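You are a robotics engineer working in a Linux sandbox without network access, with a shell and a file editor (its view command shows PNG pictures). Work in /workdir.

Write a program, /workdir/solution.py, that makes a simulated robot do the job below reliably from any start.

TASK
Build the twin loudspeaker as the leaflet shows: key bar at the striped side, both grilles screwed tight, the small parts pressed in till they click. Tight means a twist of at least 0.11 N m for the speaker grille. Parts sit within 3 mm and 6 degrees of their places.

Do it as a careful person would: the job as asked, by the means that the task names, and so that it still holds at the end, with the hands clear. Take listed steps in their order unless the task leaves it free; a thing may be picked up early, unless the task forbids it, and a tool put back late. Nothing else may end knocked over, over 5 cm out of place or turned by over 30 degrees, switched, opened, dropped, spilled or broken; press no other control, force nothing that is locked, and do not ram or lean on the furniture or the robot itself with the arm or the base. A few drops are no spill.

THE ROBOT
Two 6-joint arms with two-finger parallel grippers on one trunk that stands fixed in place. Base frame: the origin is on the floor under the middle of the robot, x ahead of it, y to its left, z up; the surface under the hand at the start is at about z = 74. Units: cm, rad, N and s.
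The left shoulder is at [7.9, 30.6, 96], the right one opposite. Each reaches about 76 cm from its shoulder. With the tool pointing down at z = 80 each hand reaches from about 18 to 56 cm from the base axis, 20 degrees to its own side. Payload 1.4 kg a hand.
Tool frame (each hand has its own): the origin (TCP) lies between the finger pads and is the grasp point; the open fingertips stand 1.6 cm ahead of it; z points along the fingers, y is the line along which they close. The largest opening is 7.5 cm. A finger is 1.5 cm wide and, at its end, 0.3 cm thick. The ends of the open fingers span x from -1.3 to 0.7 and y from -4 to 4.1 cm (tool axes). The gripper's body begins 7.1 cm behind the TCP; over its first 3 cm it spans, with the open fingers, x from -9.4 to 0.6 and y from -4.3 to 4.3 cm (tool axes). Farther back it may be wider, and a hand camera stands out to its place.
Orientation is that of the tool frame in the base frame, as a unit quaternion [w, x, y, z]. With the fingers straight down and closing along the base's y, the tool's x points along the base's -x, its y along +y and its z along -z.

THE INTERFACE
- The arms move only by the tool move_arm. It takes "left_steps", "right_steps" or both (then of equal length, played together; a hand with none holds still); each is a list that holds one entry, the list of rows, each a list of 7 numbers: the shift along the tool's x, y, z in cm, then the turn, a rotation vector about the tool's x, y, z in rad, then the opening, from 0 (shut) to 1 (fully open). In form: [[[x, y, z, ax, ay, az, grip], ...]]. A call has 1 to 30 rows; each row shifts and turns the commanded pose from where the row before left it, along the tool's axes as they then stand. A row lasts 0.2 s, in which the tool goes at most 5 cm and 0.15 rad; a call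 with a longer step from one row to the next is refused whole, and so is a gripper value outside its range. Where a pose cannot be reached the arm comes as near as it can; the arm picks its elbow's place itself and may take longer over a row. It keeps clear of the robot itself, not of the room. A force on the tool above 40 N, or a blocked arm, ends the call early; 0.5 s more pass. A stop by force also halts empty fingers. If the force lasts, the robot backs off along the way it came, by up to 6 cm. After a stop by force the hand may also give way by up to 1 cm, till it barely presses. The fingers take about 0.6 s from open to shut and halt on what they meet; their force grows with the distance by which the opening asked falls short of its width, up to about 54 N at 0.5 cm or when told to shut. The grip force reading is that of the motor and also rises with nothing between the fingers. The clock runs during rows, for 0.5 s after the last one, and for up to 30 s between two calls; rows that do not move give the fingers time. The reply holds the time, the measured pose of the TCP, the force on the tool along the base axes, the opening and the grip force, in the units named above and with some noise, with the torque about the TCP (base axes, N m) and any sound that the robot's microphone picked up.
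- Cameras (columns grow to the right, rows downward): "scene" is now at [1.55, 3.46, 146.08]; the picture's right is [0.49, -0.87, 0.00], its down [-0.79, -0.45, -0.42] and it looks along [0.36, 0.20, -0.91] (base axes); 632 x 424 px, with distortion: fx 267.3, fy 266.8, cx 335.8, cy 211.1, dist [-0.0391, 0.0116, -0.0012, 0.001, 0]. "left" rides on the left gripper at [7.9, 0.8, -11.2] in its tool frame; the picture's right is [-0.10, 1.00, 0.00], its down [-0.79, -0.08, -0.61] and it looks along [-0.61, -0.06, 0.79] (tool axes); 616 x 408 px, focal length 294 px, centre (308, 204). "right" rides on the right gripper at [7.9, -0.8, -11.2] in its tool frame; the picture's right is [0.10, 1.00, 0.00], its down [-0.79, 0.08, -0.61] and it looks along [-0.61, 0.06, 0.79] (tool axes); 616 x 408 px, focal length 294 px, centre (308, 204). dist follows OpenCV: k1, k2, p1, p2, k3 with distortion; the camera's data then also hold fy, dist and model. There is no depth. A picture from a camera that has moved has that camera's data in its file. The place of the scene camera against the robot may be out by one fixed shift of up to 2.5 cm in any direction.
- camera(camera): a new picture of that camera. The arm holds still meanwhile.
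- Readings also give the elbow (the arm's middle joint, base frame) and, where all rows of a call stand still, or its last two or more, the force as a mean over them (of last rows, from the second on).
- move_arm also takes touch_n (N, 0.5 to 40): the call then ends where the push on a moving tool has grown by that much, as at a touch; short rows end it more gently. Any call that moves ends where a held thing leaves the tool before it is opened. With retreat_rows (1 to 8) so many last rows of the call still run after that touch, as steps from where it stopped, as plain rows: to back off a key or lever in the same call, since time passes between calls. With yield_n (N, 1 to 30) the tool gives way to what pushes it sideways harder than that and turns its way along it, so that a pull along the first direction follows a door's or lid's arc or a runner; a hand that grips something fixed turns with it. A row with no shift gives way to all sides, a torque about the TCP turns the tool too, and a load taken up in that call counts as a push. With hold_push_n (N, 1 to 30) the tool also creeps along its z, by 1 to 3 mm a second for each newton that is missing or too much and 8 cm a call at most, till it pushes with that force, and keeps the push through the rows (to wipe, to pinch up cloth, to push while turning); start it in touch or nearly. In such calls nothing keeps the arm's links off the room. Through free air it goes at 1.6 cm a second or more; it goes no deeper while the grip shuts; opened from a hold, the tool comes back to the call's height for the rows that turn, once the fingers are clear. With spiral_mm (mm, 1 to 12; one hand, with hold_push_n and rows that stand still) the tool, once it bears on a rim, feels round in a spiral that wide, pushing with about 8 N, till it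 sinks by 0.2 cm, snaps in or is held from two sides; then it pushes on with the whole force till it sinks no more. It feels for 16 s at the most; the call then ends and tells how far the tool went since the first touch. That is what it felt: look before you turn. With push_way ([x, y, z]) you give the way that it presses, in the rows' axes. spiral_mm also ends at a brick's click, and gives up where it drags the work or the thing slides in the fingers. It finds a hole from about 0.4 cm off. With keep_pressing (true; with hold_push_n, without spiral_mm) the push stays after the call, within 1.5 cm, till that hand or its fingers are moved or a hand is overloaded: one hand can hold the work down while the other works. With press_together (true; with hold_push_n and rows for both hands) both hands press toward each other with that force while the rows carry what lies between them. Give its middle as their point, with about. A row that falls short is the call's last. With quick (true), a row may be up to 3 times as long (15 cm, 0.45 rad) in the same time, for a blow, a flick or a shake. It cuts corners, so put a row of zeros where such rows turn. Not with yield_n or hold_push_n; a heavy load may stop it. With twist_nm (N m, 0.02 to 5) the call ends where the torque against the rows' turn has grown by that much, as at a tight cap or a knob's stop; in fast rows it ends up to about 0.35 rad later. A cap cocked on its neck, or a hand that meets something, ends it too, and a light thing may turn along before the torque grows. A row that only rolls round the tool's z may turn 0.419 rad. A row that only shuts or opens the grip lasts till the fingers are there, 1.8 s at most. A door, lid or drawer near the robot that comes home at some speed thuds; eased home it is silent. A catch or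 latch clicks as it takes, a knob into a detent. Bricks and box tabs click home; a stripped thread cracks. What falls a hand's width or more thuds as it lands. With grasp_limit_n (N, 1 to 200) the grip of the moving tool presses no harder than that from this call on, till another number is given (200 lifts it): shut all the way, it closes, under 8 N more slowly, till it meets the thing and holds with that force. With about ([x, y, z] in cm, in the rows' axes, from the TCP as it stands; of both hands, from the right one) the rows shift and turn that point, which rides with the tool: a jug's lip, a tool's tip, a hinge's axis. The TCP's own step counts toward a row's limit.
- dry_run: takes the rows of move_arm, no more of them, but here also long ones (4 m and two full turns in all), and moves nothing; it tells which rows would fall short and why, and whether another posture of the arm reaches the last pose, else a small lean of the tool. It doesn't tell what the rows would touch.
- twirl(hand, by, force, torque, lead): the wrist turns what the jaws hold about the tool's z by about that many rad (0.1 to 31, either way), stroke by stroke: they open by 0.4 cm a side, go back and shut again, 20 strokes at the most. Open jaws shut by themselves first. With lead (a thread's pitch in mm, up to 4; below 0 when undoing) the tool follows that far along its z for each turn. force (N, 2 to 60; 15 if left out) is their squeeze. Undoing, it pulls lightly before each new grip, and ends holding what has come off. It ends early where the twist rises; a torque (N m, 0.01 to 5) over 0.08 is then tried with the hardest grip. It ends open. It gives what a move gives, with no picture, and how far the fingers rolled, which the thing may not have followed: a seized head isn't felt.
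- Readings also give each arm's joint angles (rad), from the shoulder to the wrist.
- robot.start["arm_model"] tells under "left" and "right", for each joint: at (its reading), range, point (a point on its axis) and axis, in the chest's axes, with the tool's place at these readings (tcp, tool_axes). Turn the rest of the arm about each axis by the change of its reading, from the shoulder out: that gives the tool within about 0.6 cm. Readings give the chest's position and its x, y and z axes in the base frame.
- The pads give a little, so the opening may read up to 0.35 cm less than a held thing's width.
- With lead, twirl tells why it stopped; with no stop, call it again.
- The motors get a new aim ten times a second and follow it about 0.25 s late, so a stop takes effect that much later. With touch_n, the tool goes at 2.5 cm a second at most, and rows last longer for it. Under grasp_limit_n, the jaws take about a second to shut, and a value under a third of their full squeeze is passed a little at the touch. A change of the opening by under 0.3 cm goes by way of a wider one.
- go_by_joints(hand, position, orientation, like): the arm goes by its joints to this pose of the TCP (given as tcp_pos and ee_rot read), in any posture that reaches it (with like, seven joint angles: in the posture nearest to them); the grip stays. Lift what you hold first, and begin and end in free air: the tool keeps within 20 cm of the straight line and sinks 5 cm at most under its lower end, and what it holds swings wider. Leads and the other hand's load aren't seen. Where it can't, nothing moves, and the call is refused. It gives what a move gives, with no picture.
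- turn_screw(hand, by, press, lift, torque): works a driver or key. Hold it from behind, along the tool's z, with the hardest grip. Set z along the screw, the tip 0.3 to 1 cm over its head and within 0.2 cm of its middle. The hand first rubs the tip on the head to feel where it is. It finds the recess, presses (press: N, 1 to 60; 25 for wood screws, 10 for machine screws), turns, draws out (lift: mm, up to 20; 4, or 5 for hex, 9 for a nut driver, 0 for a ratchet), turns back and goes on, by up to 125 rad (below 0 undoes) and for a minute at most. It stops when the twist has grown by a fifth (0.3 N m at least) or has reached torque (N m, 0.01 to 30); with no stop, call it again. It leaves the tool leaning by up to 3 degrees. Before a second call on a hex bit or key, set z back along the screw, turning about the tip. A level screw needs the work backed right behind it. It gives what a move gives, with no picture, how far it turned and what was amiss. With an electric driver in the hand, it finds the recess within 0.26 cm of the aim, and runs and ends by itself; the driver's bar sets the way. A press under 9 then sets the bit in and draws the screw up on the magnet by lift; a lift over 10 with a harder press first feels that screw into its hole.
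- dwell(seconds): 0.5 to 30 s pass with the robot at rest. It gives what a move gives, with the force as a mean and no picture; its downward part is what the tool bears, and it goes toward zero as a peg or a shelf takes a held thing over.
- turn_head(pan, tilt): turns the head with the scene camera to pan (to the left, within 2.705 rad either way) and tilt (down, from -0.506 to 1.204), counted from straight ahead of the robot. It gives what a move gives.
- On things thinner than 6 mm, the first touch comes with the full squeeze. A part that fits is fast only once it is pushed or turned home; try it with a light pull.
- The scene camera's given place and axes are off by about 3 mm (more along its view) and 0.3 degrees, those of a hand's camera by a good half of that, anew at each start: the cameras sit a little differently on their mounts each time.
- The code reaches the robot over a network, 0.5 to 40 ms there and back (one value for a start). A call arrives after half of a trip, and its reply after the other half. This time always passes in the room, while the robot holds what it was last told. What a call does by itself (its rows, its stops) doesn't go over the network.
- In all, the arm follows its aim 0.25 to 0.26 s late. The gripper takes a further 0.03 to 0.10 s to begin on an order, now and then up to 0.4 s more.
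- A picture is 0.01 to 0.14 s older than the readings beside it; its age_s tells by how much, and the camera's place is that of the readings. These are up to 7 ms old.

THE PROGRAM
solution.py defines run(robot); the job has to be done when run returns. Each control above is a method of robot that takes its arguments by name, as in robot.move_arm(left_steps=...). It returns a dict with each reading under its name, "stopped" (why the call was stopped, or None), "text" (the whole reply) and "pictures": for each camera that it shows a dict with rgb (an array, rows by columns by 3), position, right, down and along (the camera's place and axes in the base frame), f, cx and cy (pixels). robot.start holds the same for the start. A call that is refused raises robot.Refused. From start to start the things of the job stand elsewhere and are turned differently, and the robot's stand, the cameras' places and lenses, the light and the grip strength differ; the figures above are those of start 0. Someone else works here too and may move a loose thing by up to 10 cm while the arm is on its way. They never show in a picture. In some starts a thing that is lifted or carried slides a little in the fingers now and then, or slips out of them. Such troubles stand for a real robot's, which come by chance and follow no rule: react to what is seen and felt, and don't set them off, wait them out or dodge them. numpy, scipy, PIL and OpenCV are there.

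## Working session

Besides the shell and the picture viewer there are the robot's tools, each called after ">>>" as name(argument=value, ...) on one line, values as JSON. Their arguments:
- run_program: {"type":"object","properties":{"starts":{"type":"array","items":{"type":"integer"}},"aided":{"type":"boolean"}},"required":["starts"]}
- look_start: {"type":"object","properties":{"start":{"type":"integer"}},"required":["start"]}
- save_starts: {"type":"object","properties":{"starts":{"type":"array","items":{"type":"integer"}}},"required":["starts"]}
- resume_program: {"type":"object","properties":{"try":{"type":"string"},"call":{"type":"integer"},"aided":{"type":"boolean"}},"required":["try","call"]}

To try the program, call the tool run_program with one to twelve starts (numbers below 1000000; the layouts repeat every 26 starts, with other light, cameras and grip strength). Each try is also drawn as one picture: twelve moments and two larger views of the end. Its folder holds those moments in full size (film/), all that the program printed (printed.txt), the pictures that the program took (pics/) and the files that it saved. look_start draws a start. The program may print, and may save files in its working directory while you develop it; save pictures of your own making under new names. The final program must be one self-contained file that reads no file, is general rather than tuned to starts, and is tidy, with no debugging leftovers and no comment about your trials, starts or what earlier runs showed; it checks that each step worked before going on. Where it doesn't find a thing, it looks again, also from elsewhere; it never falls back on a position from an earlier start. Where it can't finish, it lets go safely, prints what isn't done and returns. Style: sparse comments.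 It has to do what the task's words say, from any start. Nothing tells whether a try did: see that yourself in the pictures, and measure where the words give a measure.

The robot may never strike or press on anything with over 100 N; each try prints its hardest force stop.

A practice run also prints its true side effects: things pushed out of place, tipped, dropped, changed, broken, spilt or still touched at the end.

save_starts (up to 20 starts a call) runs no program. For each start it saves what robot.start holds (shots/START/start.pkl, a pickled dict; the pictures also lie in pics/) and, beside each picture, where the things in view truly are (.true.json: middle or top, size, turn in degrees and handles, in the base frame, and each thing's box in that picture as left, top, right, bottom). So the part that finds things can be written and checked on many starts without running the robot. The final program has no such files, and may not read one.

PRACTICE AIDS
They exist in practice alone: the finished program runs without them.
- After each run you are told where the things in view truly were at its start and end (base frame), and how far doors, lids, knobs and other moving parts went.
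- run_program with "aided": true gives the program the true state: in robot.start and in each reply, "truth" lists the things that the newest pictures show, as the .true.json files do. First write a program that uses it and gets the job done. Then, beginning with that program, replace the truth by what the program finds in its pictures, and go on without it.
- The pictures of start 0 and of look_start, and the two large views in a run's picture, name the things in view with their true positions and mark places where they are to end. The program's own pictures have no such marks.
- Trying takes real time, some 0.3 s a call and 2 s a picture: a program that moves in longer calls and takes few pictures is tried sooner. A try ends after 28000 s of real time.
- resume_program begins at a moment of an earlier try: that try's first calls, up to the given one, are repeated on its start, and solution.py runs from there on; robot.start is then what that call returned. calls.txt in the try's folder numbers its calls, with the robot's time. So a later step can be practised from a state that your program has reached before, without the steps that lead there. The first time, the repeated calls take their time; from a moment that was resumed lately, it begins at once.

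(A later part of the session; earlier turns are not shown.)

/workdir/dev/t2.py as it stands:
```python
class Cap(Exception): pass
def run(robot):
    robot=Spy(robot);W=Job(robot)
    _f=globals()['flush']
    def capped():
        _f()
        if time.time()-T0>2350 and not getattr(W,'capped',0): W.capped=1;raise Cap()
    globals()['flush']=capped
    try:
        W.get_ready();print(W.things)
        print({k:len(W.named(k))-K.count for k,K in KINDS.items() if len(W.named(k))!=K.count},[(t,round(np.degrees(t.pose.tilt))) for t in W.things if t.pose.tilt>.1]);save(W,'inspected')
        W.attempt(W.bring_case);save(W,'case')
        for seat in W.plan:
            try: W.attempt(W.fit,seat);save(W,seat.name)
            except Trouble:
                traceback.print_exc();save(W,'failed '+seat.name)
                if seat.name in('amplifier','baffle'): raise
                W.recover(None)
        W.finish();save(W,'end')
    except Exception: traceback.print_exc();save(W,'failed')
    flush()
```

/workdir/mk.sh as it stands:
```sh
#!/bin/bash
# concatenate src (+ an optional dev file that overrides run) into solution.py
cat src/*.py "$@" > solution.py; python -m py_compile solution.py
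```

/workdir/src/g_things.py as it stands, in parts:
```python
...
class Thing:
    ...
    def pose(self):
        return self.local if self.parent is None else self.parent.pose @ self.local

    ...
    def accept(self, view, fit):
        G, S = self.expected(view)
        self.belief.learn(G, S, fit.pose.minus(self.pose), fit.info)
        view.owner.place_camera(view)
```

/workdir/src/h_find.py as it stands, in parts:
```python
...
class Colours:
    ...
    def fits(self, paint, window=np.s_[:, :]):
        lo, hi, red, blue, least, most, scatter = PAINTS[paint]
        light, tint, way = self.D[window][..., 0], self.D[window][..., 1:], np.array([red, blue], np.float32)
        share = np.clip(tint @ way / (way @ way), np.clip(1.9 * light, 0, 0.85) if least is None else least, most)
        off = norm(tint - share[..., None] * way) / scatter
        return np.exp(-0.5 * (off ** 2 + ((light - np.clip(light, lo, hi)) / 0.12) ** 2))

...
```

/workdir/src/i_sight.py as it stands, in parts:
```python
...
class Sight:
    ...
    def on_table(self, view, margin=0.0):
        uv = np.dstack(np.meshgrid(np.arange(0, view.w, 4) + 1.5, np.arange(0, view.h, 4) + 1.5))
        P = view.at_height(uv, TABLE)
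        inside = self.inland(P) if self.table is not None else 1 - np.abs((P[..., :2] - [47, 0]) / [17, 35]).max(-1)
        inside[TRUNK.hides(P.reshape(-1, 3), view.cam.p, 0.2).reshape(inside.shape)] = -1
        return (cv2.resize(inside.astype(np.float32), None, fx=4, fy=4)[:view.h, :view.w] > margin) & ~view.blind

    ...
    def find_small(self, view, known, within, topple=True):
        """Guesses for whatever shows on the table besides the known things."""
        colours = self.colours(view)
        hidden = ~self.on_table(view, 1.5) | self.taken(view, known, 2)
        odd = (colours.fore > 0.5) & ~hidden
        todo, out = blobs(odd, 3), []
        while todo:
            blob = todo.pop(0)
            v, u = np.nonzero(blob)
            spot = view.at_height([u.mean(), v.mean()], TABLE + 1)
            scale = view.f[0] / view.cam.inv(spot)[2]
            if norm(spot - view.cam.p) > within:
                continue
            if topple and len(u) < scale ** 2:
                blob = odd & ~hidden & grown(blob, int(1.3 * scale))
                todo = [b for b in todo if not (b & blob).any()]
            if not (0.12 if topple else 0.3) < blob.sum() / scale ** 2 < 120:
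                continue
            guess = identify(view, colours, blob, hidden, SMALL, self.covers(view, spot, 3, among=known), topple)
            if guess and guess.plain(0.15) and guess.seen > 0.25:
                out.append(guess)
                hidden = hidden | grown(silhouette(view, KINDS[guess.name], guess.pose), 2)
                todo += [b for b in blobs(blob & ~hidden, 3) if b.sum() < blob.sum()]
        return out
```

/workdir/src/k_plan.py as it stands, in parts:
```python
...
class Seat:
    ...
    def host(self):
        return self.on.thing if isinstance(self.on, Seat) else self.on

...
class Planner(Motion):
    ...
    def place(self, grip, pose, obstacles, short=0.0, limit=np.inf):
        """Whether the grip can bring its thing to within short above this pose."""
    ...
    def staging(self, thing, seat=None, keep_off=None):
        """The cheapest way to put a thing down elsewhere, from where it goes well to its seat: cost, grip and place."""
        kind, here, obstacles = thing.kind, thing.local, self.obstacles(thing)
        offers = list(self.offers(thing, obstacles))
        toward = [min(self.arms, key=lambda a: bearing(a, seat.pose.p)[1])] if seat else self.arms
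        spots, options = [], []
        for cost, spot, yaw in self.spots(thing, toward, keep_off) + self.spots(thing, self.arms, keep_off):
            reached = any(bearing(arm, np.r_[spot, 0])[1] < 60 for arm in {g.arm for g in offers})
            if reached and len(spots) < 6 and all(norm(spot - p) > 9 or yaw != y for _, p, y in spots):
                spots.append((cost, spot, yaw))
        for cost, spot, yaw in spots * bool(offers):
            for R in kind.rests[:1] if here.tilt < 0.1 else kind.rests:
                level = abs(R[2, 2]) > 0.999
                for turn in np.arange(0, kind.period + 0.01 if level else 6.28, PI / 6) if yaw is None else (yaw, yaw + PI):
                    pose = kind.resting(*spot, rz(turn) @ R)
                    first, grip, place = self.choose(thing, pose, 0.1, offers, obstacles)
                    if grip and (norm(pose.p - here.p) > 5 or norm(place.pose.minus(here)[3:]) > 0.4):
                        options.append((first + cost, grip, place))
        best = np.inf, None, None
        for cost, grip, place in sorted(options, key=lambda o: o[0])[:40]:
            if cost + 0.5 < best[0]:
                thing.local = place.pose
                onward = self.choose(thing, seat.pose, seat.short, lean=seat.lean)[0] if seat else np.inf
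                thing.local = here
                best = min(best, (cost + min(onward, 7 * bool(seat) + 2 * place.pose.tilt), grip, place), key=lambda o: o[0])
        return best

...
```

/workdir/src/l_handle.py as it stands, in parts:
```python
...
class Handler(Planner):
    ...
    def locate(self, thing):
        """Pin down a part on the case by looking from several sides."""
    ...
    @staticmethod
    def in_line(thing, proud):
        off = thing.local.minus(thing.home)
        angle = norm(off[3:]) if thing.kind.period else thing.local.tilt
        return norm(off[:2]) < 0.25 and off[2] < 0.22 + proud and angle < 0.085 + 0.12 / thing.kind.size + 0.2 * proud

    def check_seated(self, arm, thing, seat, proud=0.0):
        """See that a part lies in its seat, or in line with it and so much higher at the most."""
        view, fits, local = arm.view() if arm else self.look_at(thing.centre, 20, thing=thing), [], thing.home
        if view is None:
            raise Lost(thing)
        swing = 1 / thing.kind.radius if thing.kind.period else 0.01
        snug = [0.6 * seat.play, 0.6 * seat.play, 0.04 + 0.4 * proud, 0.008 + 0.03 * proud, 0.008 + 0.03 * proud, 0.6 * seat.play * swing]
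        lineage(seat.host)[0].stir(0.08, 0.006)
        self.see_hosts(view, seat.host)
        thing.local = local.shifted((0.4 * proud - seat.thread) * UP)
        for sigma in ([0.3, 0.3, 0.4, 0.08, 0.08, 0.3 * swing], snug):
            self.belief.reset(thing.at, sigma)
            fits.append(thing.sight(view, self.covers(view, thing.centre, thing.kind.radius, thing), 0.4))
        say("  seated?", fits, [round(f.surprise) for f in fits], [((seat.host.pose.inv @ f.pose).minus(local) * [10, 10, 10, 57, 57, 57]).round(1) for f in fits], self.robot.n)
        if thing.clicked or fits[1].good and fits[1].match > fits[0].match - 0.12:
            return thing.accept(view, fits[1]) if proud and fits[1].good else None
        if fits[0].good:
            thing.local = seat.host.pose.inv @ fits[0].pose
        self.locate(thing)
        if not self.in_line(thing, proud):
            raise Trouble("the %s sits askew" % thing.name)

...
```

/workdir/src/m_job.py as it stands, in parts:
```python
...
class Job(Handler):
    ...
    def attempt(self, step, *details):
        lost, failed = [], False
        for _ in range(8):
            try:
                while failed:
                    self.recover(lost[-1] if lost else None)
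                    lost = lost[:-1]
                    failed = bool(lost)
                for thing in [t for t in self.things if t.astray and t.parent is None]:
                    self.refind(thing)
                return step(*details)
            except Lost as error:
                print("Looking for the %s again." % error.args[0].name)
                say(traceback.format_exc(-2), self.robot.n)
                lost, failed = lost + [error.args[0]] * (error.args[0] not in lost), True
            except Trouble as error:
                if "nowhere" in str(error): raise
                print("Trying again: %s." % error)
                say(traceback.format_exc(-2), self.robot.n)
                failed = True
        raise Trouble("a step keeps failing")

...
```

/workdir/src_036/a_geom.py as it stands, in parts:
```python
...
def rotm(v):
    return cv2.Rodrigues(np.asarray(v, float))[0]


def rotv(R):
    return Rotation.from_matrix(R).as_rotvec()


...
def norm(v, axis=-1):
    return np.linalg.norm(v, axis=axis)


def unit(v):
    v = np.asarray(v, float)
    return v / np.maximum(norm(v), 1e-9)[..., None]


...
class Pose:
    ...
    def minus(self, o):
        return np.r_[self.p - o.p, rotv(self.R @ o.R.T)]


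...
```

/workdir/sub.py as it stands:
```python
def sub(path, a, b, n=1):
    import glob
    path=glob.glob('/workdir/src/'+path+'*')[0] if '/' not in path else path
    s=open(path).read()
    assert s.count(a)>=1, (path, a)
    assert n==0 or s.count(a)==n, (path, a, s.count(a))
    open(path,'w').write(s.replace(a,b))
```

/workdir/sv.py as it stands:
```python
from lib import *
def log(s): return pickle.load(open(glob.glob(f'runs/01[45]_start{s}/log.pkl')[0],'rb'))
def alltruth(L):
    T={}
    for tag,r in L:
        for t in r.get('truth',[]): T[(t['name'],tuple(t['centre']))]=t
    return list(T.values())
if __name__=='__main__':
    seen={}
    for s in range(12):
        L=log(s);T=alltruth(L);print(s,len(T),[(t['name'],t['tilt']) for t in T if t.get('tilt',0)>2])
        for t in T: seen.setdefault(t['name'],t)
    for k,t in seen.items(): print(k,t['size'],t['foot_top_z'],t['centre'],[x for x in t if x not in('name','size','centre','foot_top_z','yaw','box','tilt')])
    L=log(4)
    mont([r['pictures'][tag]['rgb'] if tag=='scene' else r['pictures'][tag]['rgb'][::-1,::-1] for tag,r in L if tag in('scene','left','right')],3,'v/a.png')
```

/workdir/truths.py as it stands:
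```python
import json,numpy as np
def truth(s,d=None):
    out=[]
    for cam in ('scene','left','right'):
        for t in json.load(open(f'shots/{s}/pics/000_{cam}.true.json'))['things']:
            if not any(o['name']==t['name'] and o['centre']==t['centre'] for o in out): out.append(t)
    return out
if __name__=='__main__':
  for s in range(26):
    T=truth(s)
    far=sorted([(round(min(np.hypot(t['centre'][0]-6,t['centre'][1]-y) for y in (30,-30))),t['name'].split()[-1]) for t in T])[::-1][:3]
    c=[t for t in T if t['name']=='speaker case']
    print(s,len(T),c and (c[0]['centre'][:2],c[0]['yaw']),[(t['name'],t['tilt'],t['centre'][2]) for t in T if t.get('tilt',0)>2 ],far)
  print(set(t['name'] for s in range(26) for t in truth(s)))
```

```bash
cd /workdir && sed -n 260,290p src/k_plan.py && sed -n 1,42p src/j_motion.py && cat src/d_parts.py
```

```text
        return any(self.hand_gap(g.arm, high @ g.tool, g.width + 1, obstacles) > 0.2 for g in grips if g.cost < 1.3)

    def bench_spots(self, case):
        """Poses for the case in good reach of the arms, with what stands in their way, the best first."""
        out, pose = [], case.local
        others = [t for t in self.things if t is not case and t.parent is None]
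        skins = [t.pose(t.kind.skin if t.name in LARGE else t.kind.centre[None]) for t in others]
        marks = np.array([(*p, 0) for p in COLLARS + POSTS])
        corners = np.array([(x, y, 0) for x in (-11.3, 11.3) for y in (-5.8, 5.8)])
        bases = np.array([shoulder(side)[:2] for side in SIDES])
        P = np.concatenate(skins)
        starts = np.cumsum([0] + [len(s) for s in skins])[:-1]
        size = np.array([0 if t.name in LARGE else t.kind.radius for t in others])
        fixed = np.array([t.name in ("rack", "leaflet") for t in others])
        dear = np.array([9.0 if t.name == "baffle" else 4.0 if t.kind.size < 3.5 else 2.5 for t in others])
        poses = [flat(x, y, pose.yaw + turn) for x in np.arange(24, 48, 2.0) for y in np.arange(-24, 25, 2.0)
                 for turn in np.radians(np.arange(-90, 91, 15))]
        for at in poses + [pose]:
            far = norm(at(marks)[:, None, :2] - bases)
            if far[:2].min(1).max() > 45.5 or far.min() < 24 or self.inland(at(corners)).min() < 0.5 or at(corners)[:, 0].min() < 19:
                continue
            gap = np.minimum.reduceat(norm(np.maximum(np.abs(at.inv(P)[:, :2]) - [11.3, 5.8], 0)), starts) - size
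            blocked = (gap < 1.2) & (at is not pose)
            if not (blocked & fixed).any():
                cost = dear[blocked].sum() + 0.6 * (np.maximum(3.5 - gap, 0) * ~blocked * ~fixed).sum() \
                    + 0.2 * np.maximum(far.max(0) - 48, 0).sum() + 1.5 * (at is not pose) + 0.5 * abs(wrap(at.yaw - pose.yaw)) \
                    + 0.5 * max(far[:2].min(1).max() - 42, 0) + 0.3 * max(23 - at(corners)[:, 0].min(), 0)
                out.append((cost, at, [t for t, b in zip(others, blocked) if b]))
        return sorted(out, key=lambda o: o[0])


# ---------------------------------------------------------------- getting about

PARK = np.array([-1.5, -0.2, 1.6, 1.4, PI / 2, 0])
CELLS = np.array([(x, y, TABLE + 0.8) for x in np.arange(18, 86, 3.0) for y in np.arange(-90, 91, 3.0)])


def stance(azimuth, pitch):
    """The tool's axes with the fingers leaning by pitch toward azimuth."""
    return rz(azimuth) @ ry(-pitch) @ DOWN


def bearing(arm, point):
    d = point - shoulder(arm.side)
    return np.arctan2(d[1], d[0]), norm(d[:2])


class Motion(Sight):
    def __init__(self, robot):
        super().__init__(robot)
        self.dice, self.wary = np.random.default_rng(0), False
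        self.unparked, self.unseen, self.failed_grips = set(self.arms), np.ones(len(CELLS)), []

    def obstacles(self, *skip):
        return [(t.shape, t.pose.inv, t.centre, t.kind.radius, t.pose(t.kind.hull)[:, 2].max())
                for t in self.things if t not in skip and not isinstance(t.parent, Arm)]

    @staticmethod
    def clearance(P, room, obstacles, far=3.0, table=True):
        out = min(far, (P[:, 2] - room).min() - TABLE if table else far)
        if (P[:, 0] - room).min() < 17.6 + far:
            out = min(out, (TRUNK.distance(P) - room).min() - 0.8)
        low = P[:, 2] - room
        for shape, inverse, centre, radius, top in obstacles:
            k = np.flatnonzero(low < top + out)
            k = k[norm(P[k] - centre) - room[k] < radius + out]
            if len(k):
                out = min(out, (shape.distance(inverse(P[k])) - room[k]).min())
        return out

    def carried_points(self, arm):


# ---------------------------------------------------------------- the parts
# Each frame has its origin under the part's middle. The case's striped side faces -y.

POSTS = [(a * 9.9, b * 4.4) for a in (-1, 1) for b in (1, -1)]
COLLARS = [(-6.4, 1.2), (6.4, 1.2)]
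KEYS = {"red": -5.0, "white": -2.2, "yellow": 0.6, "knob": 4.6}
SOCKET = (-2.2, 0.5)
DECK = 4.4


def case_shape():
    S = Shape().paint("teal").box(0, 0, 11.1, 5.6, 0, 0.4)
    for s in (1, -1):
        S.box(0, s * 5.69, 11.3, 0.11, 0, 5).box(s * 11.19, 0, 0.11, 5.8, 0, 5)
    S.pen(1, LIGHT, TEAL).rect(0, 0, 11.28, 5.78, 5, 0.4)
    S.pen(0.7, LIGHT).rect(0, 0, 11.055, 5.555, 5, 0.3, hole=True)
    S.paint(None)
    for x, y in POSTS:
        S.box(x, y, 0.795, 0.795, 0.4, 4.41).pen(1, LIGHT).rect(x, y, 0.795, 0.795, 4.41, 0.25)
        S.pen(1.5, LIGHT).rect(x, y, 0.29, 0.29, 4.41, 0.05, hole=True)
    S.pen(0.7, LIGHT)
    for x, y, u, v, half in ((5, 3.8, 2.79, 1.47, 0.45), (-5, 3.8, 2.79, 1.47, 0.45), (-4.8, -1.4, 3.79, 2.13, 0.7)):
        for a in (1, -1):
            for b in (1, -1):
                for bar in ((x + a * u, y + b * (v - half + 0.09), 0.09, half),
                            (x + a * (u - half + 0.09), y + b * v, half, 0.09)):
                    S.box(*bar, 0.4, 1.31).rect(*bar, 1.31, 0.1)
    for a in (1, -1):
        S.ring(4.8 + a * 2.7, -1.4 + a * 1.7, 0.29, 0.85)
    return S


def baffle_shape(loose):
    S = Shape().paint("slate")
    holes = [(*c, 1.955) for c in COLLARS] + [(0, 3.3, 1.03), (0, -0.5, 1.03)] + [(*p, 0.32) for p in POSTS]
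    S.box(0, 0, 10.94, 5.44, 0.02, 0.48, holes)
    if loose:
        S.pen(1, LIGHT, DARK).rect(0, 0, 10.94, 5.44, 0.48, 0.2).pen(1, DARK).rect(0, 0, 10.94, 5.44, 0.02, 0.2)
    for x, y, r in holes:
        S.pen(1 if r > 1 else 2, LIGHT, DARK if loose else ANY).ring(x, y, r, 0.48, hole=True)
        if loose:
            S.pen(1, DARK).ring(x, y, r, 0.02, hole=True)
    S.pen(0.6, LIGHT)
    for x, y in COLLARS:
        S.drum(x, y, 2.495, 0.48, 0.92, 2.31).ring(x, y, 2.495, 0.92).ring(x, y, 2.31, 0.92, hole=True)
    S.box(0, -3.8, 6.6, 1.2, 0.48, 1.4).rect(0, -3.8, 6.6, 1.2, 1.4, 0.3)
    for name, x in KEYS.items():
        S.pen(2, LIGHT).ring(x, -3.8, 0.32, 1.4, hole=True)
        if name != "knob":
            S.pen(1.2, LIGHT).ring(x, -3.8, 0.72, 1.4, hole=True).ring(x, -3.8, 0.91, 1.4)
    return S


def pin_shape(paint, cue, r, z0, z1, bevel):
    """A round head on a stem with a ball end."""
    S = Shape(0.12).paint("dim").lump(np.r_[circle(0, 0, 0.25, 0), circle(0, 0, 0.25, z0)])
    S.paint("mirror" if paint == "silver" else paint).drum(0, 0, r - 0.015, z0, z1 - bevel)
    S.paint(paint).drum(0, 0, r - bevel, z1 - bevel, z1 - 0.5 * bevel)
    S.paint(None).drum(0, 0, 0.22, 0.2, z0).drum(0, 0, 0.14, 0.07, 0.2)
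    if bevel > 0.1:
        S.pen(1, ANY, cue, rounded=1.55 * bevel).ring(0, 0, r, z1).pen(0.4).ring(0, 0, r - bevel, z1)
        S.pen(0.5, LIGHT, cue).ring(0, 0, r, z1 - bevel)
    else:
        S.pen(1.5, ANY if paint == "silver" else LIGHT, cue).ring(0, 0, r - 0.3 * bevel, z1 - 0.3 * bevel)
    weight = 0.5 if paint == "silver" else 1
    S.pen(weight, ANY, cue, True, 0.03).ring(0, 0, r, z0).pen(weight, cue).flank(0, 0, r, z0, r, z1 - 0.13)
    return S.flank(0, 0, 0.25, 0.2, 0.25, z0).pen(2 * weight, ANY, cue, True, 0.24).ring(0, 0, 0.25, 0)


def tube_shape():
    S = Shape(0.16).paint("orange").drum(0, 0, 0.98, 0, 2.8).turned(1.35, 2.8, 3.4, ORANGE, rounded=0.12)
    S.pen(1, ORANGE).flank(0, 0, 0.98, 0.1, 0.98, 2.8).pen(1, ANY, ORANGE, True).ring(0, 0, 0.98, 0)
    return S.pen(1, LIGHT).ring(0, 0, 0.825, 3.4, hole=True)


def tweeter_shape():
    S = Shape(0.16).paint("steel").drum(0, 0, 0.98, 0, 1.11).turned(1.35, 1.11, 1.73, ANY, ANY, 0.13)
    S.pen(0.5).flank(0, 0, 0.98, 0.1, 0.98, 1.11).pen(0.5, under=True).ring(0, 0, 0.98, 0)
    S.paint("black").lump(np.r_[circle(0, 0, 0.78, 1.73), circle(0, 0, 0.45, 2.07), [(0, 0, 2.2)]])
    return S.paint(None).drum(0, 0, 0.6, 1.73, 1.98).pen(1.5, LIGHT).ring(0, 0, 0.79, 1.73, hole=True)


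def driver_shape():
    S = Shape(0.22).paint("steel").drum(0, 0, 1.28, 0, 1.02).pen(0.5).flank(0, 0, 1.28, 0, 1.28, 1.02).ring(0, 0, 1.28, 0)
    S.paint("black").lump(np.r_[circle(0, 0, 1.3, 1.02), circle(0, 0, 2.06, 2.31)]).turned(2.2, 2.31, 3, DARK)
    S.paint(None).drum(0, 0, 1.28, 1.02, 2.31).drum(0, 0, 1.65, 1.7, 2.31)
    return S.flank(0, 0, 1.3, 1.02, 2.06, 2.31).pen(1, ANY, DARK, True).ring(0, 0, 1.28, 1.02)


def seated_driver_shape():
    S = Shape(0.22).drum(0, 0, 1.28, 0, 2.31).drum(0, 0, 2.19, 2.31, 2.98, 1.95)
    return S.pen(1, LIGHT, ANY).ring(0, 0, 2.2, 3).pen(1, LIGHT).ring(0, 0, 1.94, 3, hole=True).pen(0.5).ring(0, 0, 0.69, 2.44)


def grille_shape():
    return Shape().paint("cream").turned(2.95, 0, 1.0, ANY).drum(0, 0, 2.5, 1.0, 1.12)


def pad_shape():
    return Shape(0.2).paint("foam").block(2.5, 1.2, 0.05, 1.95, ANY, 0.05).pen(0.5).uprights(0, 0, 2.5, 1.2, 0.1, 1.9)


def battery_shape():
    S = Shape(0.22).paint("blue").block(3.5, 1.86, 0, 1.8, BLUE, 0.55)
    return S.paint("white").box(0, 0, 0.82, 1.22, 1.7, 1.8).pen(1, BLUE).rect(0, 0, 0.82, 1.22, 1.8, hole=True)


def radio_shape():
    S = Shape(0.12).paint("gold").box(0, 0, 0.15, 0.6, 0, 0.6).pen(0.5, ANY, YELLOW, True).rect(0, 0, 0.15, 0.6, 0.03)
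    S.paint("red").box(0, 0, 0.92, 1.3, 0.6, 0.7)
    S.pen(1, ANY, RED, True).rect(0, 0, 0.92, 1.3, 0.62).pen(1, ANY, RED).rect(0, 0, 0.92, 1.3, 0.7)
    S.box(0, 0, 0.8, 1.12, 0.7, 1.35).pen(1, LIGHT, RED).rect(0, 0, 0.8, 1.12, 1.35)
    return S.paint("steel").box(0, 0, 0.61, 0.82, 1.35, 1.38).pen(1.5, RED).rect(0, 0, 0.61, 0.82, 1.38, hole=True)


def amplifier_shape():
    S = Shape(0.18).paint("green").box(0, 0, 3.3, 2.3, 0, 0.16)
    S.pen(1, LIGHT, GREEN).rect(0, 0, 3.3, 2.3, 0.16, 0.15).pen(1, ANY, GREEN, True).rect(0, 0, 3.3, 2.3, 0, 0.15)
    S.paint("steel").box(0.5, 0, 1.11, 1.11, 0.16, 1.35).pen(0.6, GREY).rect(0.5, 0, 1.11, 1.11, 0.16)
    S.pen(0.6, LIGHT).rect(0.5, 0, 1.11, 1.11, 1.35)
    S.paint("black").box(*SOCKET, 0.44, 0.95, 0.16, 0.83).pen(1, LIGHT, GREY).rect(*SOCKET, 0.44, 0.95, 0.83)
    S.pen(1, DARK).rect(*SOCKET, 0.44, 0.95, 0.16).pen(1, LIGHT).rect(*SOCKET, 0.17, 0.63, 0.83, 0.02, hole=True)
    for s in (1, -1):
        S.pen(1.5, GREEN).ring(s * 2.7, s * 1.7, 0.21, 0.16, hole=True)
    for y in (-0.55, -1.52):
        S.drum(2.65, y, 0.36, 0.16, 1.3).pen(0.4, GREY).ring(2.65, y, 0.36, 1.3).flank(2.65, y, 0.36, 0.16, 0.36, 1.3)
    return S


def rack_shape():
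    return Shape(0.3).paint("navy").block(10.05, 4.38, 0, 1.17, BLUE)


def leaflet_shape():
    S = Shape().paint("white").lump([(x, y, z) for y in (-22.2, 22.2) for x, z in ((-1, 0), (15, 24.5), (18, 0))]).paint(None)
    for u in np.arange(12) / 12:
        S.box(9 + 7 * u, 0, 9 - 7 * u, 21.2, 25 * u, 25 * u + 2.1)
    return S


class Kind:
    """period is the turn about z that leaves the part as it was, 0 for a round one.
    A grip is a point between the pads, the way they close (None for any), the width, and how far out on the fingers."""

    def __init__(self, shape, count, period, grips=(), mass=0.01, flips=True):
        self.shape, self.count, self.period, self.grips, self.mass = shape, count, period, grips, mass
        self.hull = np.concatenate([P for P, _ in shape.lumps])
        self.size = np.ptp(self.hull, axis=0).max()
        bulk = [np.ptp(P, axis=0).prod() for P, _ in shape.lumps]
        self.centre = np.average([P.mean(0) for P, _ in shape.lumps], 0, bulk)
        self.radius = norm(self.hull - self.centre).max()
        self.skin = np.r_[self.hull, shape.E[::4, :3]] if self.size > 4.5 else self.hull
        self.paints = {colour for _, colour in shape.lumps}
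        self.rests = [np.eye(3)]
        for turn, span in ((rx, 181), (ry, 181 if period else 0)):
            ways = [turn(a) for a in np.radians(np.arange(-2, span + 4, 2))]
            high = [((self.centre - self.hull) @ R[2]).max() for R in ways]
            self.rests += [ways[i] for i in range(8, len(ways) - 1)
                           if high[i - 1] > high[i] <= high[i + 1] and (flips or ways[i][2, 2] > -0.9)]

    def resting(self, x, y, R, floor=TABLE):
        """The pose with the centre over x, y and the lowest point on the floor."""
        return Pose(np.r_[[x, y] - (R @ self.centre)[:2], floor - (self.hull @ R[2]).min() * (R[2, 2] < 0.9999)], R)


def kinds():
    def round_kind(shape, count, z, width, out, flips=True):
        return Kind(shape, count, 0, [((0, 0, z), None, width, out)], flips=flips)

    walls = [((x, s * 5.67, 4.0), PI / 2, 0.25, 0.6) for s in (1, -1) for x in (0, -2, 2, -4, 4, -6, 6)]
    walls += [((s * 11.17, y, 3.7), 0, 0.25, 0.6) for s in (1, -1) for y in (0, -1.5, 1.5)]
    out = {
        "case": Kind(case_shape(), 1, 2 * PI, walls, 0.27),
        "rack": Kind(rack_shape(), 1, PI),
        "leaflet": Kind(leaflet_shape(), 1, 2 * PI),
        "baffle": Kind(baffle_shape(True), 1, 2 * PI, [((x, -3.8, 1.05), PI / 2, 2.4, 1.15) for x in (0, -1.5, 1.5, -3, 3)], 0.12),
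        "pad": Kind(pad_shape(), 2, PI, [((0, 0, 1.5), 0, 5.0, 1.0), ((0, 0, 1.3), PI / 2, 2.4, 0.8)], flips=False),
        "battery": Kind(battery_shape(), 1, PI, [((0, 0, 1.0), PI / 2, 3.7, 0.9), ((0, 0, 1.0), 0, 7.0, 0.9)], 0.06),
        "amplifier": Kind(amplifier_shape(), 1, 2 * PI, [((0.5, 0, 0.9), way, 2.2, 1.1) for way in (PI / 2, 0)], 0.02),
        "radio": Kind(radio_shape(), 1, PI, [((0, 0, 1.15), PI / 2, 2.24, 1.33), ((0, 0, 1.15), 0, 1.6, 1.33)]),
        "rivet": round_kind(pin_shape("cream", ANY, 0.695, 1.355, 1.98, 0.14), 4, 1.65, 1.4, 1.2),
        "driver": Kind(driver_shape(), 2, 0, [((0, 0, 2.6), None, 4.4, 1.2), ((0, 0, 2.8), None, 4.4, 1.33), ((0, 0, 0.5), None, 2.56, 1.1)]),
        "grille": round_kind(grille_shape(), 2, 0.65, 5.9, 1.2, False),
        "tube": round_kind(tube_shape(), 1, 3.1, 2.7, 1.2),
        "tweeter": round_kind(tweeter_shape(), 1, 1.42, 2.7, 1.2),
        "knob": round_kind(pin_shape("silver", ANY, 1.06, 0.82, 2.15, 0.07), 1, 1.6, 2.1, 1.05),
    }
    for name, cue in (("yellow", YELLOW), ("white", ANY), ("red", RED)):
        out[name] = round_kind(pin_shape(name, cue, 0.69, 0.82, 1.55, 0.06), 1, 1.22, 1.4, 1.2)
    return out


KINDS = kinds()
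SEATED = {"baffle": baffle_shape(False), "driver": seated_driver_shape()}
```

```bash
cd /workdir && cat src/f_arm.py && cat sub.py bench.py p1.py an.sh lg.sh
```

```text
# ---------------------------------------------------------------- an arm

MOUNT, ZERO, GIVE, STAND, SLACK, WANDER = slice(0, 6), slice(6, 12), slice(12, 18), slice(18, 23), slice(23, 29), slice(29, 35)
WANDER_SIGMA = np.radians([0.07, 0.07, 0.1, 0.12, 0.08, 0.12])
BACKLASH = np.radians([0.125, 0.01, 0.01, 0.02, 0.05, 0.03])
STIFFNESS = np.array([80.0, 80, 80, 10, 10, 10])
SMOOTH = [1, 3, 4]


class Trouble(Exception):
    """A step can't be done as planned."""


class Lost(Exception):
    """A thing isn't where it was thought to be."""


class Arm:
    """Tracks the aim that the robot holds, and models where the hand truly is for a joint reading."""

    def __init__(self, robot, side, belief):
        self.robot, self.side, self.belief = robot, side, belief
        self.at = belief.block(np.r_[0.15, 0.15, 0.18, [0.0025] * 3, 0.016, 0.022, 0.016, 0.05, 0.035, 0.05, 0, 0.003, 0.004, 0.012, 0.012, 0.012,
                                     [0.3] * 3, 0.015, 0.02, 0.35 * BACKLASH, WANDER_SIGMA])
        self.x[SLACK], self.x[GIVE] = BACKLASH, [0, 0.002, 0.002, 0.011, 0.011, 0.011]
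        self.q, self.slack, self.bias, self.drag, self.load = None, np.zeros(6), np.zeros(6), np.zeros(6), 0.0
        self.grip, self.held, self.hold, self.told, self.adrift, self.clicks = 1.0, None, None, [], True, 0
        self.note(robot.start)
        self.aim = self.q.copy()
        self.body, self.room = body_points(side)

    @property
    def x(self):
        return self.belief.x[self.at]

    @property
    def mount(self):
        return cam_mount(self.side).nudged(self.x[MOUNT])

    @property
    def tool(self):
        return self.model(self.q)[0]

    pose = tool

    def errors(self):
        return self.belief.rows((self.at, self.model(self.q)[1]))

    def points(self, width=None, load=None):
        """Points of the hand, and of a load in the tool's frame, with the room that each needs."""
        more = finger_points(self.width if width is None else width)
        if load is not None:
            more = np.r_[more, load]
        return np.r_[self.body, more], np.r_[self.room, np.zeros(len(more))]

    def doubt(self):
        return np.sqrt(np.linalg.eigvalsh(self.belief.spread(self.errors()[:3]))[-1])

    def torques(self, q):
        pts, axes, tool = chain(self.side, q)
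        spots = [(pts[1] + pts[2]) / 2, (pts[2] + pts[3]) / 2, (pts[3] + pts[4]) / 2,
                 tool([-4.4, 0, -15]), tool([-4, 0, -9]), tool.p]
        mass = np.triu(np.ones((6, 6)), -1) * [1.3, 1.0, 0.45, 0.4, 0.7, self.load]
        lever = mass @ spots - mass.sum(1)[:, None] * pts
        return 0.0981 * (lever[:, 0] * axes[:, 1] - lever[:, 1] * axes[:, 0])

    def stand(self):
        x, p = self.x[STAND], shoulder(self.side)
        return Pose(p + x[:3], rotm([x[3], x[4], 0])) @ Pose(-p)

    def bent(self, q):
        x = self.x
        return x[ZERO] + x[GIVE] * self.torques(q) - x[SLACK] * self.slack + x[WANDER]

    def model(self, q):
        """The tool's true pose, and how it changes with the arm's errors."""
        pts, axes, tool = chain(self.side, q + self.bent(q))
        J = np.vstack([np.cross(axes, tool.p - pts).T, axes.T])
        A = np.c_[np.zeros((6, 6)), J, J * self.torques(q), carried(pts[0], tool.p)[:, :5], -J * self.slack, J]
        return self.stand() @ tool, A

    def joints(self, pose, margin=0.03):
        """The readings at which the tool truly has this pose, or None."""
        true = ik(self.side, self.stand().inv @ pose)
        if true is None:
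            return None
        q = true - self.bent(true - self.x[ZERO])
        return q if np.all(q > Q_LO + margin) and np.all(q < Q_HI - margin) and q[2] > BEND + 0.1 + 2 * margin else None

    def note(self, reply):
        q = np.delete(reply[self.side + "_joint angles"], 2)
        self.read = Pose(reply[self.side + "_tcp_pos"],
                         Rotation.from_quat(np.roll(reply[self.side + "_ee_rot"], -1)).as_matrix())
        J = jacobian(self.side, q)
        noise = np.diag(np.square([8, 8, 8, 0.7, 0.7, 0.7]))
        self.moved(q + J.T @ np.linalg.solve(J @ J.T + noise, self.read.minus(fk(self.side, q))))
        self.width, self.force = reply[self.side + "_gripper_width"], np.array(reply[self.side + "_force"])
        self.reply, self.twist = reply, reply[self.side + "_ft_torque"][2]
        sounds = " ".join(line for line in reply["text"].split("\n") if line.startswith("heard"))
        self.clicks += sounds.count("snap") + sounds.count("click") - sounds.count("pop")

    def moved(self, q):
        if self.q is not None:
            step = q - self.q
            self.slack = np.clip(self.slack + step / BACKLASH, -1, 1)
            at = slice(self.at.start + WANDER.start, self.at.stop)
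            self.belief.fade(at, np.exp(-norm(step) / 0.5 - 0.03 * min(norm(step) / 0.005, 1)), WANDER_SIGMA)
        self.q = q

    def view(self, pic=None):
        """A picture of the hand's camera, placed as the model has it."""
        view = View(pic or self.robot.camera(camera=self.side)["pictures"][self.side])
        read = view.told @ cam_mount(self.side).inv
        self.told.append(self.read.minus(read))
        read = read.nudged(np.median(self.told, 0))
        J = jacobian(self.side, self.q)
        self.moved(self.q + J.T @ np.linalg.solve(J @ J.T + np.eye(6) * 0.01, read.minus(fk(self.side, self.q))))
        view.blind, view.owner = gripper_mask(view, self.mount, self.width), self
        self.place_camera(view)
        return view

    def place_camera(self, view):
        tool, A = self.model(self.q)
        view.cam = tool @ self.mount
        A = carried(tool.p, view.cam.p) @ A
        A[:, MOUNT] = np.kron(np.eye(2), tool.R)
        view.errors = self.at, A

    def find_fingers(self, view):
        """Learn how the camera sits on the hand from where it sees the fingers."""
        blind, view.blind, view.cam = view.blind, np.zeros_like(view.blind), self.mount
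        view.blind[284:] = True
        G = self.belief.rows((slice(self.at.start, self.at.start + 6), -carried(view.cam.p, np.zeros(3))))
        S = self.belief.spread(G) + np.diag(np.square([0.015, 0.008, 0.015, 0.001, 0.001, 0.001]))
        fit = seek(view, finger_shape(self.width), Pose(), np.linalg.inv(S), 11, reaches=(4, 3, 2, 1.5, 1.5))
        if fit.match > 0.6:
            self.belief.learn(G, S, fit.pose.minus(Pose()), fit.info)
        view.blind = gripper_mask(view, self.mount, self.width)
        self.place_camera(view)
        return fit.match > 0.6

    def friction(self, q):
        """How far each joint trails its aim."""
        t = np.abs(self.torques(q))
        return np.radians([0.15, 0.1 + 0.068 * t[1], 0.07 + 0.045 * t[2], 0.22 + 0.1 * t[3], 0.3, 0.24]) * (1 + self.drag)

    def spring(self, q, force, point):
        """How far each joint's aim must lie ahead for a point of the tool to exert a force."""
        pts, axes, tool = chain(self.side, q + self.bent(q))
        return np.cross(axes, tool(point) - pts) @ force / 100 / STIFFNESS

    def neutral(self, q):
        """The aim at which the joints rest at q without help from their friction."""
        if self.held is None:
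            return q + self.bias
        return q + self.bias + self.spring(q, 9.81 * self.load * UP, self.held.local(self.held.kind.centre))

    def row(self, a, b, grip):
        step = a.inv @ b
        return [*map(float, step.p), *map(float, rotv(step.R)), float(grip)]

    def send(self, rows, **options):
        """Play rows. Tells whether the robot's aim has followed them all."""
        self.note(self.robot.move_arm(**{self.side + "_steps": [rows]}, **options))
        short = self.reply["stopped"] or "out of reach" in self.reply["text"]
        if short:
            self.aim = self.q.copy()
            self.adrift |= "is now the measured one" not in self.reply["text"]
        if self.held and self.width < max(self.hold.width - 0.6, 0.6 * self.hold.width):
            raise Lost(self.unload(None))
        return not short

    def unload(self, host):
        thing, self.held, self.hold, self.load = self.held, None, None, 0.0
        thing.attach(host)
        return thing

    def play(self, path, speed=1.0, rest=0, **options):
        """Lead the aim through joint positions. Tells whether it got to the last one."""
        path = [np.clip(q, np.maximum(Q_LO + 0.01, [-9, -9, BEND + 0.08, -9, -9, -9]), Q_HI - 0.01) for q in path]
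        rows, pose = [], fk(self.side, self.aim)
        for a, b in zip([self.aim] + path, path):
            v = jacobian(self.side, (a + b) / 2) @ (b - a)
            pace = min(speed, np.interp(min(a[2], b[2]) - BEND, [0.3, 0.7], [0.2, 1]))
            n = int(max(norm(v[:3]) / 4.9, norm(v[3:]) / 0.147, abs(b[2] - a[2]) / 0.2) / pace) + 1
            while True:
                poses = [pose] + [fk(self.side, a + (b - a) * (i + 1) / n) for i in range(n)]
                leg = np.array([self.row(p, r, self.grip) for p, r in zip(poses, poses[1:])])
                if norm(leg[:, :3]).max() < 4.95 * speed and norm(leg[:, 3:6]).max() < 0.149:
                    break
                n += 1
            rows, pose = rows + leg.tolist(), poses[-1]
        rows += [self.row(pose, pose, self.grip)] * rest
        if not all(self.send(rows[i:i + 30], **options) for i in range(0, len(rows), 30)):
            return False
        self.aim = path[-1]
        return True

    def resync(self, q):
        """In free air: give the robot its aim anew. The rows' sum drifts, and some stops leave it unknown."""
        pose = fk(self.side, q)
        try:
            self.note(self.robot.go_by_joints(hand=self.side, position=pose.p.tolist(), like=np.insert(q, 2, 0).tolist(),
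                                              orientation=np.roll(Rotation.from_matrix(pose.R).as_quat(), 1).tolist()))
        except self.robot.Refused:
            return
        self.aim, self.adrift = q, bool(self.reply["stopped"])

    def lead(self, path, **options):
        """Like play, for readings to be reached: the aim runs ahead of them by the joints' friction."""
        aims, way = [], np.clip((self.aim - self.neutral(self.q)) / self.friction(self.q), -1, 1)
        for a, b in zip([self.q] + path, path):
            way = np.clip(way + (b - a) / np.radians(0.1), -1, 1) * (np.abs(b - a) > np.radians(0.03))
            aims.append(self.neutral(b) + way * self.friction(b))
        return self.play(aims, **options)

    def line(self, goal, start=None, step=1.5):
        """Readings along a straight way of the tool, or None."""
        start = start or self.tool
        d = goal.minus(start)
        n = int(max(norm(d[:3]) / step, norm(d[3:]) / 0.14)) + 1
        path = [self.joints(start.nudged(d * (i + 1) / n), 0.0) for i in range(n)]
        return None if any(q is None for q in path) else path

    def poised(self, step):
        """The aim at which the joints are about to take this step, and the others rest."""
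        lag, way = self.aim - self.neutral(self.q), np.sign(step)
        play = self.friction(self.q)
        return self.neutral(self.q) + np.where(step == 0, 0.3 * np.clip(lag, -play, play), way * np.clip(lag * way, play, 2.5 * play))

    def leverage(self, q, point):
        tool, A = self.model(q)
        return carried(tool.p, tool(point)) @ A[:, ZERO]

    def settle(self, goal, within, tries=8, point=(0, 0, 0), turn=0.012):
        """Creep till a point of the tool is within so much of its place. Small errors are left to the wrist."""
        weight = 1 / np.r_[np.zeros(3) + within, np.zeros(3) + turn]
        for left in range(tries, -1, -1):
            miss = np.r_[goal(point) - self.tool(point), goal.minus(self.tool)[3:]] * weight
            if np.abs(miss).max() < 1 or not left:
                break
            step, before = self.fewest_joints(self.leverage(self.q, point) * weight[:, None], miss), self.q
            if not self.play([self.poised(step) + step]):
                raise Trouble("the %s arm was stopped" % self.side)
            way, play = np.sign(step), self.friction(self.q)
            more = np.clip((self.aim - self.neutral(self.q)) / play - way, -0.6, 0.6) * ((self.q - before) * way > 0.002)
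            self.bias = np.clip(self.bias + 0.08 * more * play, -0.5 * play, 0.5 * play)
            self.drag = np.clip(self.drag + 0.12 * more * way, -0.4, 0.8)
        return np.abs(miss).max()

    @staticmethod
    def fewest_joints(J, miss):
        """The step that removes most of the miss, given that each joint that moves lands a little off."""
        scatter = norm(J, 0) * np.radians([0.09, 0.12, 0.3, 0.13, 0.12, 0.12])
        best = np.inf, None
        for n in range(1, 64):
            use = np.array([n >> j & 1 for j in range(6)], bool)
            step = np.zeros(6)
            step[use] = np.linalg.solve(J[:, use].T @ J[:, use] + np.eye(use.sum()) / 0.04 ** 2, J[:, use].T @ miss)
            cost = norm(miss - J @ step) ** 2 + 0.5 * (scatter[use] ** 2).sum()
            if cost < best[0]:
                best = cost, step
        return best[1]

    def glide(self, shift, point):
        """A short straight move of a point of the tool. The elbow, which sticks and jerks, stays out of it."""
        n = int(norm(shift) / 0.3) + 1
        steps = np.zeros((n + 1, 6))
        for i in range(n):
            steps[i + 1] = steps[i]
            steps[i + 1, SMOOTH] += np.linalg.solve(self.leverage(self.q + steps[i], point)[:3, SMOOTH], shift / n)
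        steps *= np.abs(steps[-1]) > np.radians(0.06)
        return self.play(list(self.poised(steps[-1]) + steps))

    def bear(self, force, point):
        """In touch with something: press straight down on it with so many newtons."""
        ahead = self.spring(self.q, -force * UP, point)
        aim = self.neutral(self.q) + ahead + 0.5 * np.clip(ahead, -self.friction(self.q), self.friction(self.q))
        return self.play(list(np.linspace(self.aim, aim, 5)[1:]), rest=1)

    def set_grip(self, width, rest=1, **options):
        self.grip = float(np.clip(width / OPEN, 0, 1))
        return self.send([[0.0] * 6 + [self.grip]] * rest, **options)
def sub(path, a, b, n=1):
    import glob
    path=glob.glob('/workdir/src/'+path+'*')[0] if '/' not in path else path
    s=open(path).read()
    assert s.count(a)>=1, (path, a)
    assert n==0 or s.count(a)==n, (path, a, s.count(a))
    open(path,'w').write(s.replace(a,b))
# replay scan over recorded inspection views
from idw import *
RUNS={'032_start32':65,'032_start41':62,'033_start54':74,'033_start58':66,'033_start67':61,'036_start27':108,'036_start30':161,'036_start35':71,'036_start39':89,'033_start42':123}
def replay(run,st,lo=0,hi=None,verbose=0):
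    W=state(run,st);ref=[(t.name,t.centre,t.pose.tilt) for t in W.things if t.name in SMALL]
    for t in [t for t in W.things if t.name in SMALL]: W.forget(t)
    for t in W.things: W.belief.reset(t.at,[1e-3]*6)
    at=W.belief.block([.1]*3+[.002]*3);W.see_large=lambda v:None;W.wary=False
    Job.scan.__globals__['say']=print if verbose else lambda *a,**k:None
    W.dbg=[];t0=time.time();k=0
    for n in views(run,lo,hi or st):
        v,T=wview(W,run,n)
        if n<40 or pickle.load(open('runs/%s/v%04d.pkl'%(run,n),'rb'))['side']=='head': continue
        W.belief.reset(at,[.1]*3+[.002]*3);W.belief.x[at]=0;v.owner=Still();v.errors=at,np.eye(6)
        if verbose: print(n)
        W.scan(v);k+=1
    out=[]
    mine=[t for t in W.things if t.name in SMALL]
    for name,c,tilt in ref:
        m=[t for t in mine if norm(t.centre-c)<1.5]
        if not m: out.append('MISSING %s %s'%(name,c[:2]))
        for t in m:
            mine.remove(t)
            if t.name!=name or abs(t.pose.tilt-tilt)>.3: out.append('DIFF %s/%d->%s/%d%s'%(name,np.degrees(tilt),t.name,np.degrees(t.pose.tilt),'' if t.sure else '?'))
            elif not t.sure: out.append(name+'?')
    print(run,k,'views %.0fs'%(time.time()-t0),out,'EXTRA',[(t,round(np.degrees(t.pose.tilt)),t.sure) for t in mine],flush=True)
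if __name__=='__main__':
    for r in sys.argv[2:] or RUNS: replay(r,RUNS[r],verbose=int(sys.argv[1]))
from sv import *
from col2 import NAME
from truths import truth
import re
class Fake:
    n=0
    def __init__(s,L):
        s.start=L[0][1]
        for _,r in L: r.setdefault('text','')
def world(s):
    L=log(s if s<12 else 0);W=Job(Fake(L));r=[r for tag,r in L if tag=='scene'][2]
    for a in W.arms: a.note(L[2][1])
    v=W.head.view(r['pictures']['scene']);W.find_table(v)
    if s<12:
        W.find_leaflet(v);W.find_large(v)
        for g in W.find_small(v,W.things,200,False): W.note_down(v,g.name,g.pose,.3)
    else:
        for t in truth(s):
            n=NAME.get(t['name']) or {'volume knob':'knob'}.get(t['name'],'rack')
            W.add(n,flat(*t['centre'][:2],np.radians(t['yaw'])),.1)
    return W
def pick(W,t,g): W._t=t;g.arm.held=t;g.arm.hold=g;g.arm._g=g;print('      askew %.0f back %.1f open %.1f cost %.1f'%(np.degrees(norm(rotv(g.askew.R))),norm((g.point-t.kind.grips[0][0])[:2]),g.opening,g.cost)) if g.strain>2.5 else 0
def set_down(W,a,p): W._t.local=p.pose;a.held=None
Job.make_fast=lambda *a:None
def insert(W,a,p,seat):
    t=W._t;t.parent=seat.host;t.local=t.home=seat.host.pose.inv@p.pose;a.held=None
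    print('     %.1fs'%(time.time()-T[0])) if time.time()-T[0]>3 else 0;T[0]=time.time()
Job.pick,Job.set_down,Job.insert=pick,set_down,insert
import lib
Job.fit.__globals__['say']=lambda *a,**k: print(*a) if a[0]!='fit' or float(a[-1].split()[1])>3 else 0
T=[0]
if __name__=='__main__':
  np.set_printoptions(precision=1,suppress=True)
  for s in map(int,sys.argv[1:]):
    W=world(s);print('=====',s,W.named('case'),np.degrees(W.named('case')[0].pose.yaw).round());T[0]=time.time()
    W.plan=W.seats()
    try: W.bring_case()
    except Trouble as e: print('TROUBLE',e);continue
    T[0]=time.time()
    for seat in W.plan:
        if any(not t.fitted for t in W.named(seat.name)) and seat.host:
            try: W.fit(seat)
            except Trouble as e: print('TROUBLE',seat.name,e)
#!/bin/bash
# anomalies of runs
for r in "$@"; do echo "=== $r"; W=${W:-150} ./lg.sh $r | grep -v 'heard: snap' | grep 'Trying\|Looking\|blocked\|SLID\|#\|searches\|failed\|Trouble\|Error\|bearings\|^{\|state end\|locate' | cut -c1-${W:-150}; done
#!/bin/bash
# lg.sh run [from to]: compact log
grep -v '^  File\|^    [a-z~^]\|^Traceback\|^<run_path>\|^     *[~^]' runs/$1/printed.txt | sed 's/match //g; s/ of / /g; s/array//g; s/  */ /g; s/999999999*//g; s/\[ /[/g' | awk '/^search/{n++; if(n>3) next} !/^search/{if(n>3) print "   (+" n-3 " searches)"; n=0} {print}' | cut -c1-${W:-170} | sed -n "${2:-1},${3:-9999}p"
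```

```bash
cd /workdir && cat > e7.py <<'EOF'
from sub import sub
sub('i_', "self.on_table(view, 1.5)", "self.on_table(view, 1.9)")
sub('l_', """        if thing.clicked or fits[1].good and fits[1].match > fits[0].match - 0.12:
            return thing.accept(view, fits[1]) if proud and fits[1].good else None
        if fits[0].good:
            thing.local = seat.host.pose.inv @ fits[0].pose
        self.locate(thing)
        if not self.in_line(thing, proud):
""", """        seen = seat.host.pose.inv @ fits[0].pose
        if thing.clicked or fits[1].good and fits[0].match - fits[1].match < (0.12 if self.in_line(thing, proud, seen) else 0.03):
            return thing.accept(view, fits[1]) if proud and fits[1].good else None
        if fits[0].good:
            thing.local = seen
        self.locate(thing)
        if not self.in_line(thing, proud):
""")
sub('l_', """    def in_line(thing, proud):
        off = thing.local.minus(thing.home)
        angle = norm(off[3:]) if thing.kind.period else thing.local.tilt
""", """    def in_line(thing, proud, local=None):
        local = local or thing.local
        off = local.minus(thing.home)
        angle = norm(off[3:]) if thing.kind.period else local.tilt
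""")
sub('k_', """            for R in kind.rests[:1] if here.tilt < 0.1 else kind.rests:
""", """            for R in kind.rests[:1] if here.tilt < 0.1 else kind.rests + kind.leans * int(here.tilt > 2):
""")
sub('k_', "7 * bool(seat) + 2 * place.pose.tilt", "7 * bool(seat) + 4 * place.pose.tilt")
sub('d_', """(flips or ways[i][2, 2] > -0.9)]
""", """(flips or ways[i][2, 2] > -0.9)]
        self.leans = [rotm(0.35 * unit(rotv(R))) @ R for R in self.rests if -0.1 < R[2, 2] < 0.9]
""")
sub('d_', '''    A grip is a point between the pads, the way they close (None for any), the width, and how far out on the fingers."""''',
 '''    A grip is a point between the pads, the way they close (None for any), the width, and how far out on the fingers.
    It can lie as in rests, and falls back to one of them from those in leans."""''')
sub('m_', "        for _ in range(8):\n            try:", "        for _ in range(12):\n            try:")
sub('/workdir/dev/t2.py', "2350", "2900")
EOF
python e7.py && ./mk.sh dev/dbg.py dev/t2.py && (timeout 500 python bench.py 0 036_start27 036_start35 036_start39 033_start54 > b1.txt 2>&1 & timeout 500 python bench.py 0 036_start30 032_start32 032_start41 033_start42 > b2.txt 2>&1; wait; cat b1.txt b2.txt)
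```

```text
036_start27 27 views 31s [] EXTRA []
036_start35 15 views 40s ['pad?', 'rivet?', 'DIFF grille/170->grille/0'] EXTRA []
036_start39 18 views 41s [] EXTRA []
033_start54 17 views 58s ['rivet?'] EXTRA [(rivet at 48.8, 27.7, 90, np.False_)]
036_start30 52 views 86s ['yellow?'] EXTRA [(tweeter at 70.6, -18.7, 0, np.True_), (rivet at 23.1, 47.3, 90, np.False_), (knob at 34.3, -15.3, 0, np.False_)]
032_start32 11 views 21s [] EXTRA []
032_start41 10 views 30s ['knob?', 'rivet?', 'DIFF grille/171->grille/0', 'rivet?'] EXTRA []
033_start42 33 views 32s [] EXTRA []
```

```bash
cd /workdir && python -c "
from truths import truth
for t in truth(4): print(t['name'],[round(x,1) for x in t['centre']])
" | grep -i 'tweet\|knob\|yellow\|rivet'; timeout 550 python p1.py 9 13 4 2>&1 | cut -c1-150
```

```text
push rivet [44.6, 13.0, 75.0]
push rivet [43.0, 18.0, 75.0]
push rivet [61.5, -0.7, 75.0]
push rivet [54.9, -36.1, 75.0]
tweeter [70.7, -18.4, 75.1]
===== 9 [case at 56.2, 13.4] 0.0
case to [36. 14. 74.] 15.157939765158169 [] cost 6.9
shift case at 56.2, 13.4 left pitch 10 [36. 14. 74.] tilt 0
      askew 0 back 2.0 open 2.0 cost 2.6
shift pad at 64.4, 56.3 left pitch 46 [34. 46. 74.] tilt 0
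     3.0s
fit battery at 67.6, 46.2 left pitch 40 cost 4.8 short 0.0
shift rivet at 26.8, -28.6 right pitch 10 [28. -6. 74.] tilt 0
shift driver at 76.4, -10.0 right pitch 61 [34. -2. 74.] tilt 0
      askew 0 back 0.0 open 6.2 cost 3.8
     5.4s
shift grille at 35.3, -18.8 right pitch 10 [32. -4. 74.] tilt 0
shift tweeter at 64.9, -2.6 right pitch 40 [34. -2. 74.] tilt 0
     3.4s
shift white at 62.2, -7.1 right pitch 33 [36. -0. 74.] tilt 0
shift red at 62.8, 28.0 left pitch 26 [48. 30. 74.] tilt 0
===== 13 [case at 55.6, 7.7] -64.0
case to [30.  0. 74.] -64.0 [rivet at 32.9, -7.9] cost 7.2
shift rivet at 32.9, -7.9 right pitch 10 [ 44. -12.  74.] tilt 0
shift case at 55.6, 7.7 left pitch 10 [30.  0. 74.] tilt 0
      askew 0 back 11.3 open 2.0 cost 3.3
shift pad at 67.2, 26.5 left pitch 33 [50. 30. 74.] tilt 0
     3.5s
shift driver at 78.1, -35.3 right pitch 60 [ 46. -16.  74.] tilt 0
      askew 0 back 0.0 open 6.2 cost 3.5
===== 4 [case at 54.2, 14.9] 97.0
case to [30.  2. 74.] 97.33376756928728 [driver at 27.4, 10.7, driver at 27.3, -9.1] cost 8.3
shift driver at 27.4, 10.7 left pitch 10 [36. 26. 74.] tilt 0
shift driver at 27.3, -9.1 right pitch 10 [ 36. -34.  74.] tilt 0
shift case at 54.2, 14.9 left pitch 10 [30.  2. 74.] tilt 0
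shift pad at 64.7, 36.6 left pitch 33 [50. 26. 74.] tilt 0
     8.0s
shift pad at 53.6, 69.3 left pitch 40 [46. 56. 74.] tilt 0
     3.2s
shift battery at 70.9, 53.4 left pitch 54 [50. 26. 74.] tilt 0
      askew 17 back 0.0 open 7.1 cost 5.1
     3.5s
shift radio at 73.6, -4.0 right pitch 58 [44.  6. 74.] tilt 0
      askew 23 back 0.0 open 4.3 cost 6.4
     3.9s
shift baffle at 44.8, 41.5 left pitch 10 [43.5 42.1 74. ] tilt 0
     4.8s
shift rivet at 61.3, -0.2 right pitch 33 [46. 14. 74.] tilt 0
shift tweeter at 70.8, -18.2 right pitch 46 [46. 14. 74.] tilt 0
```

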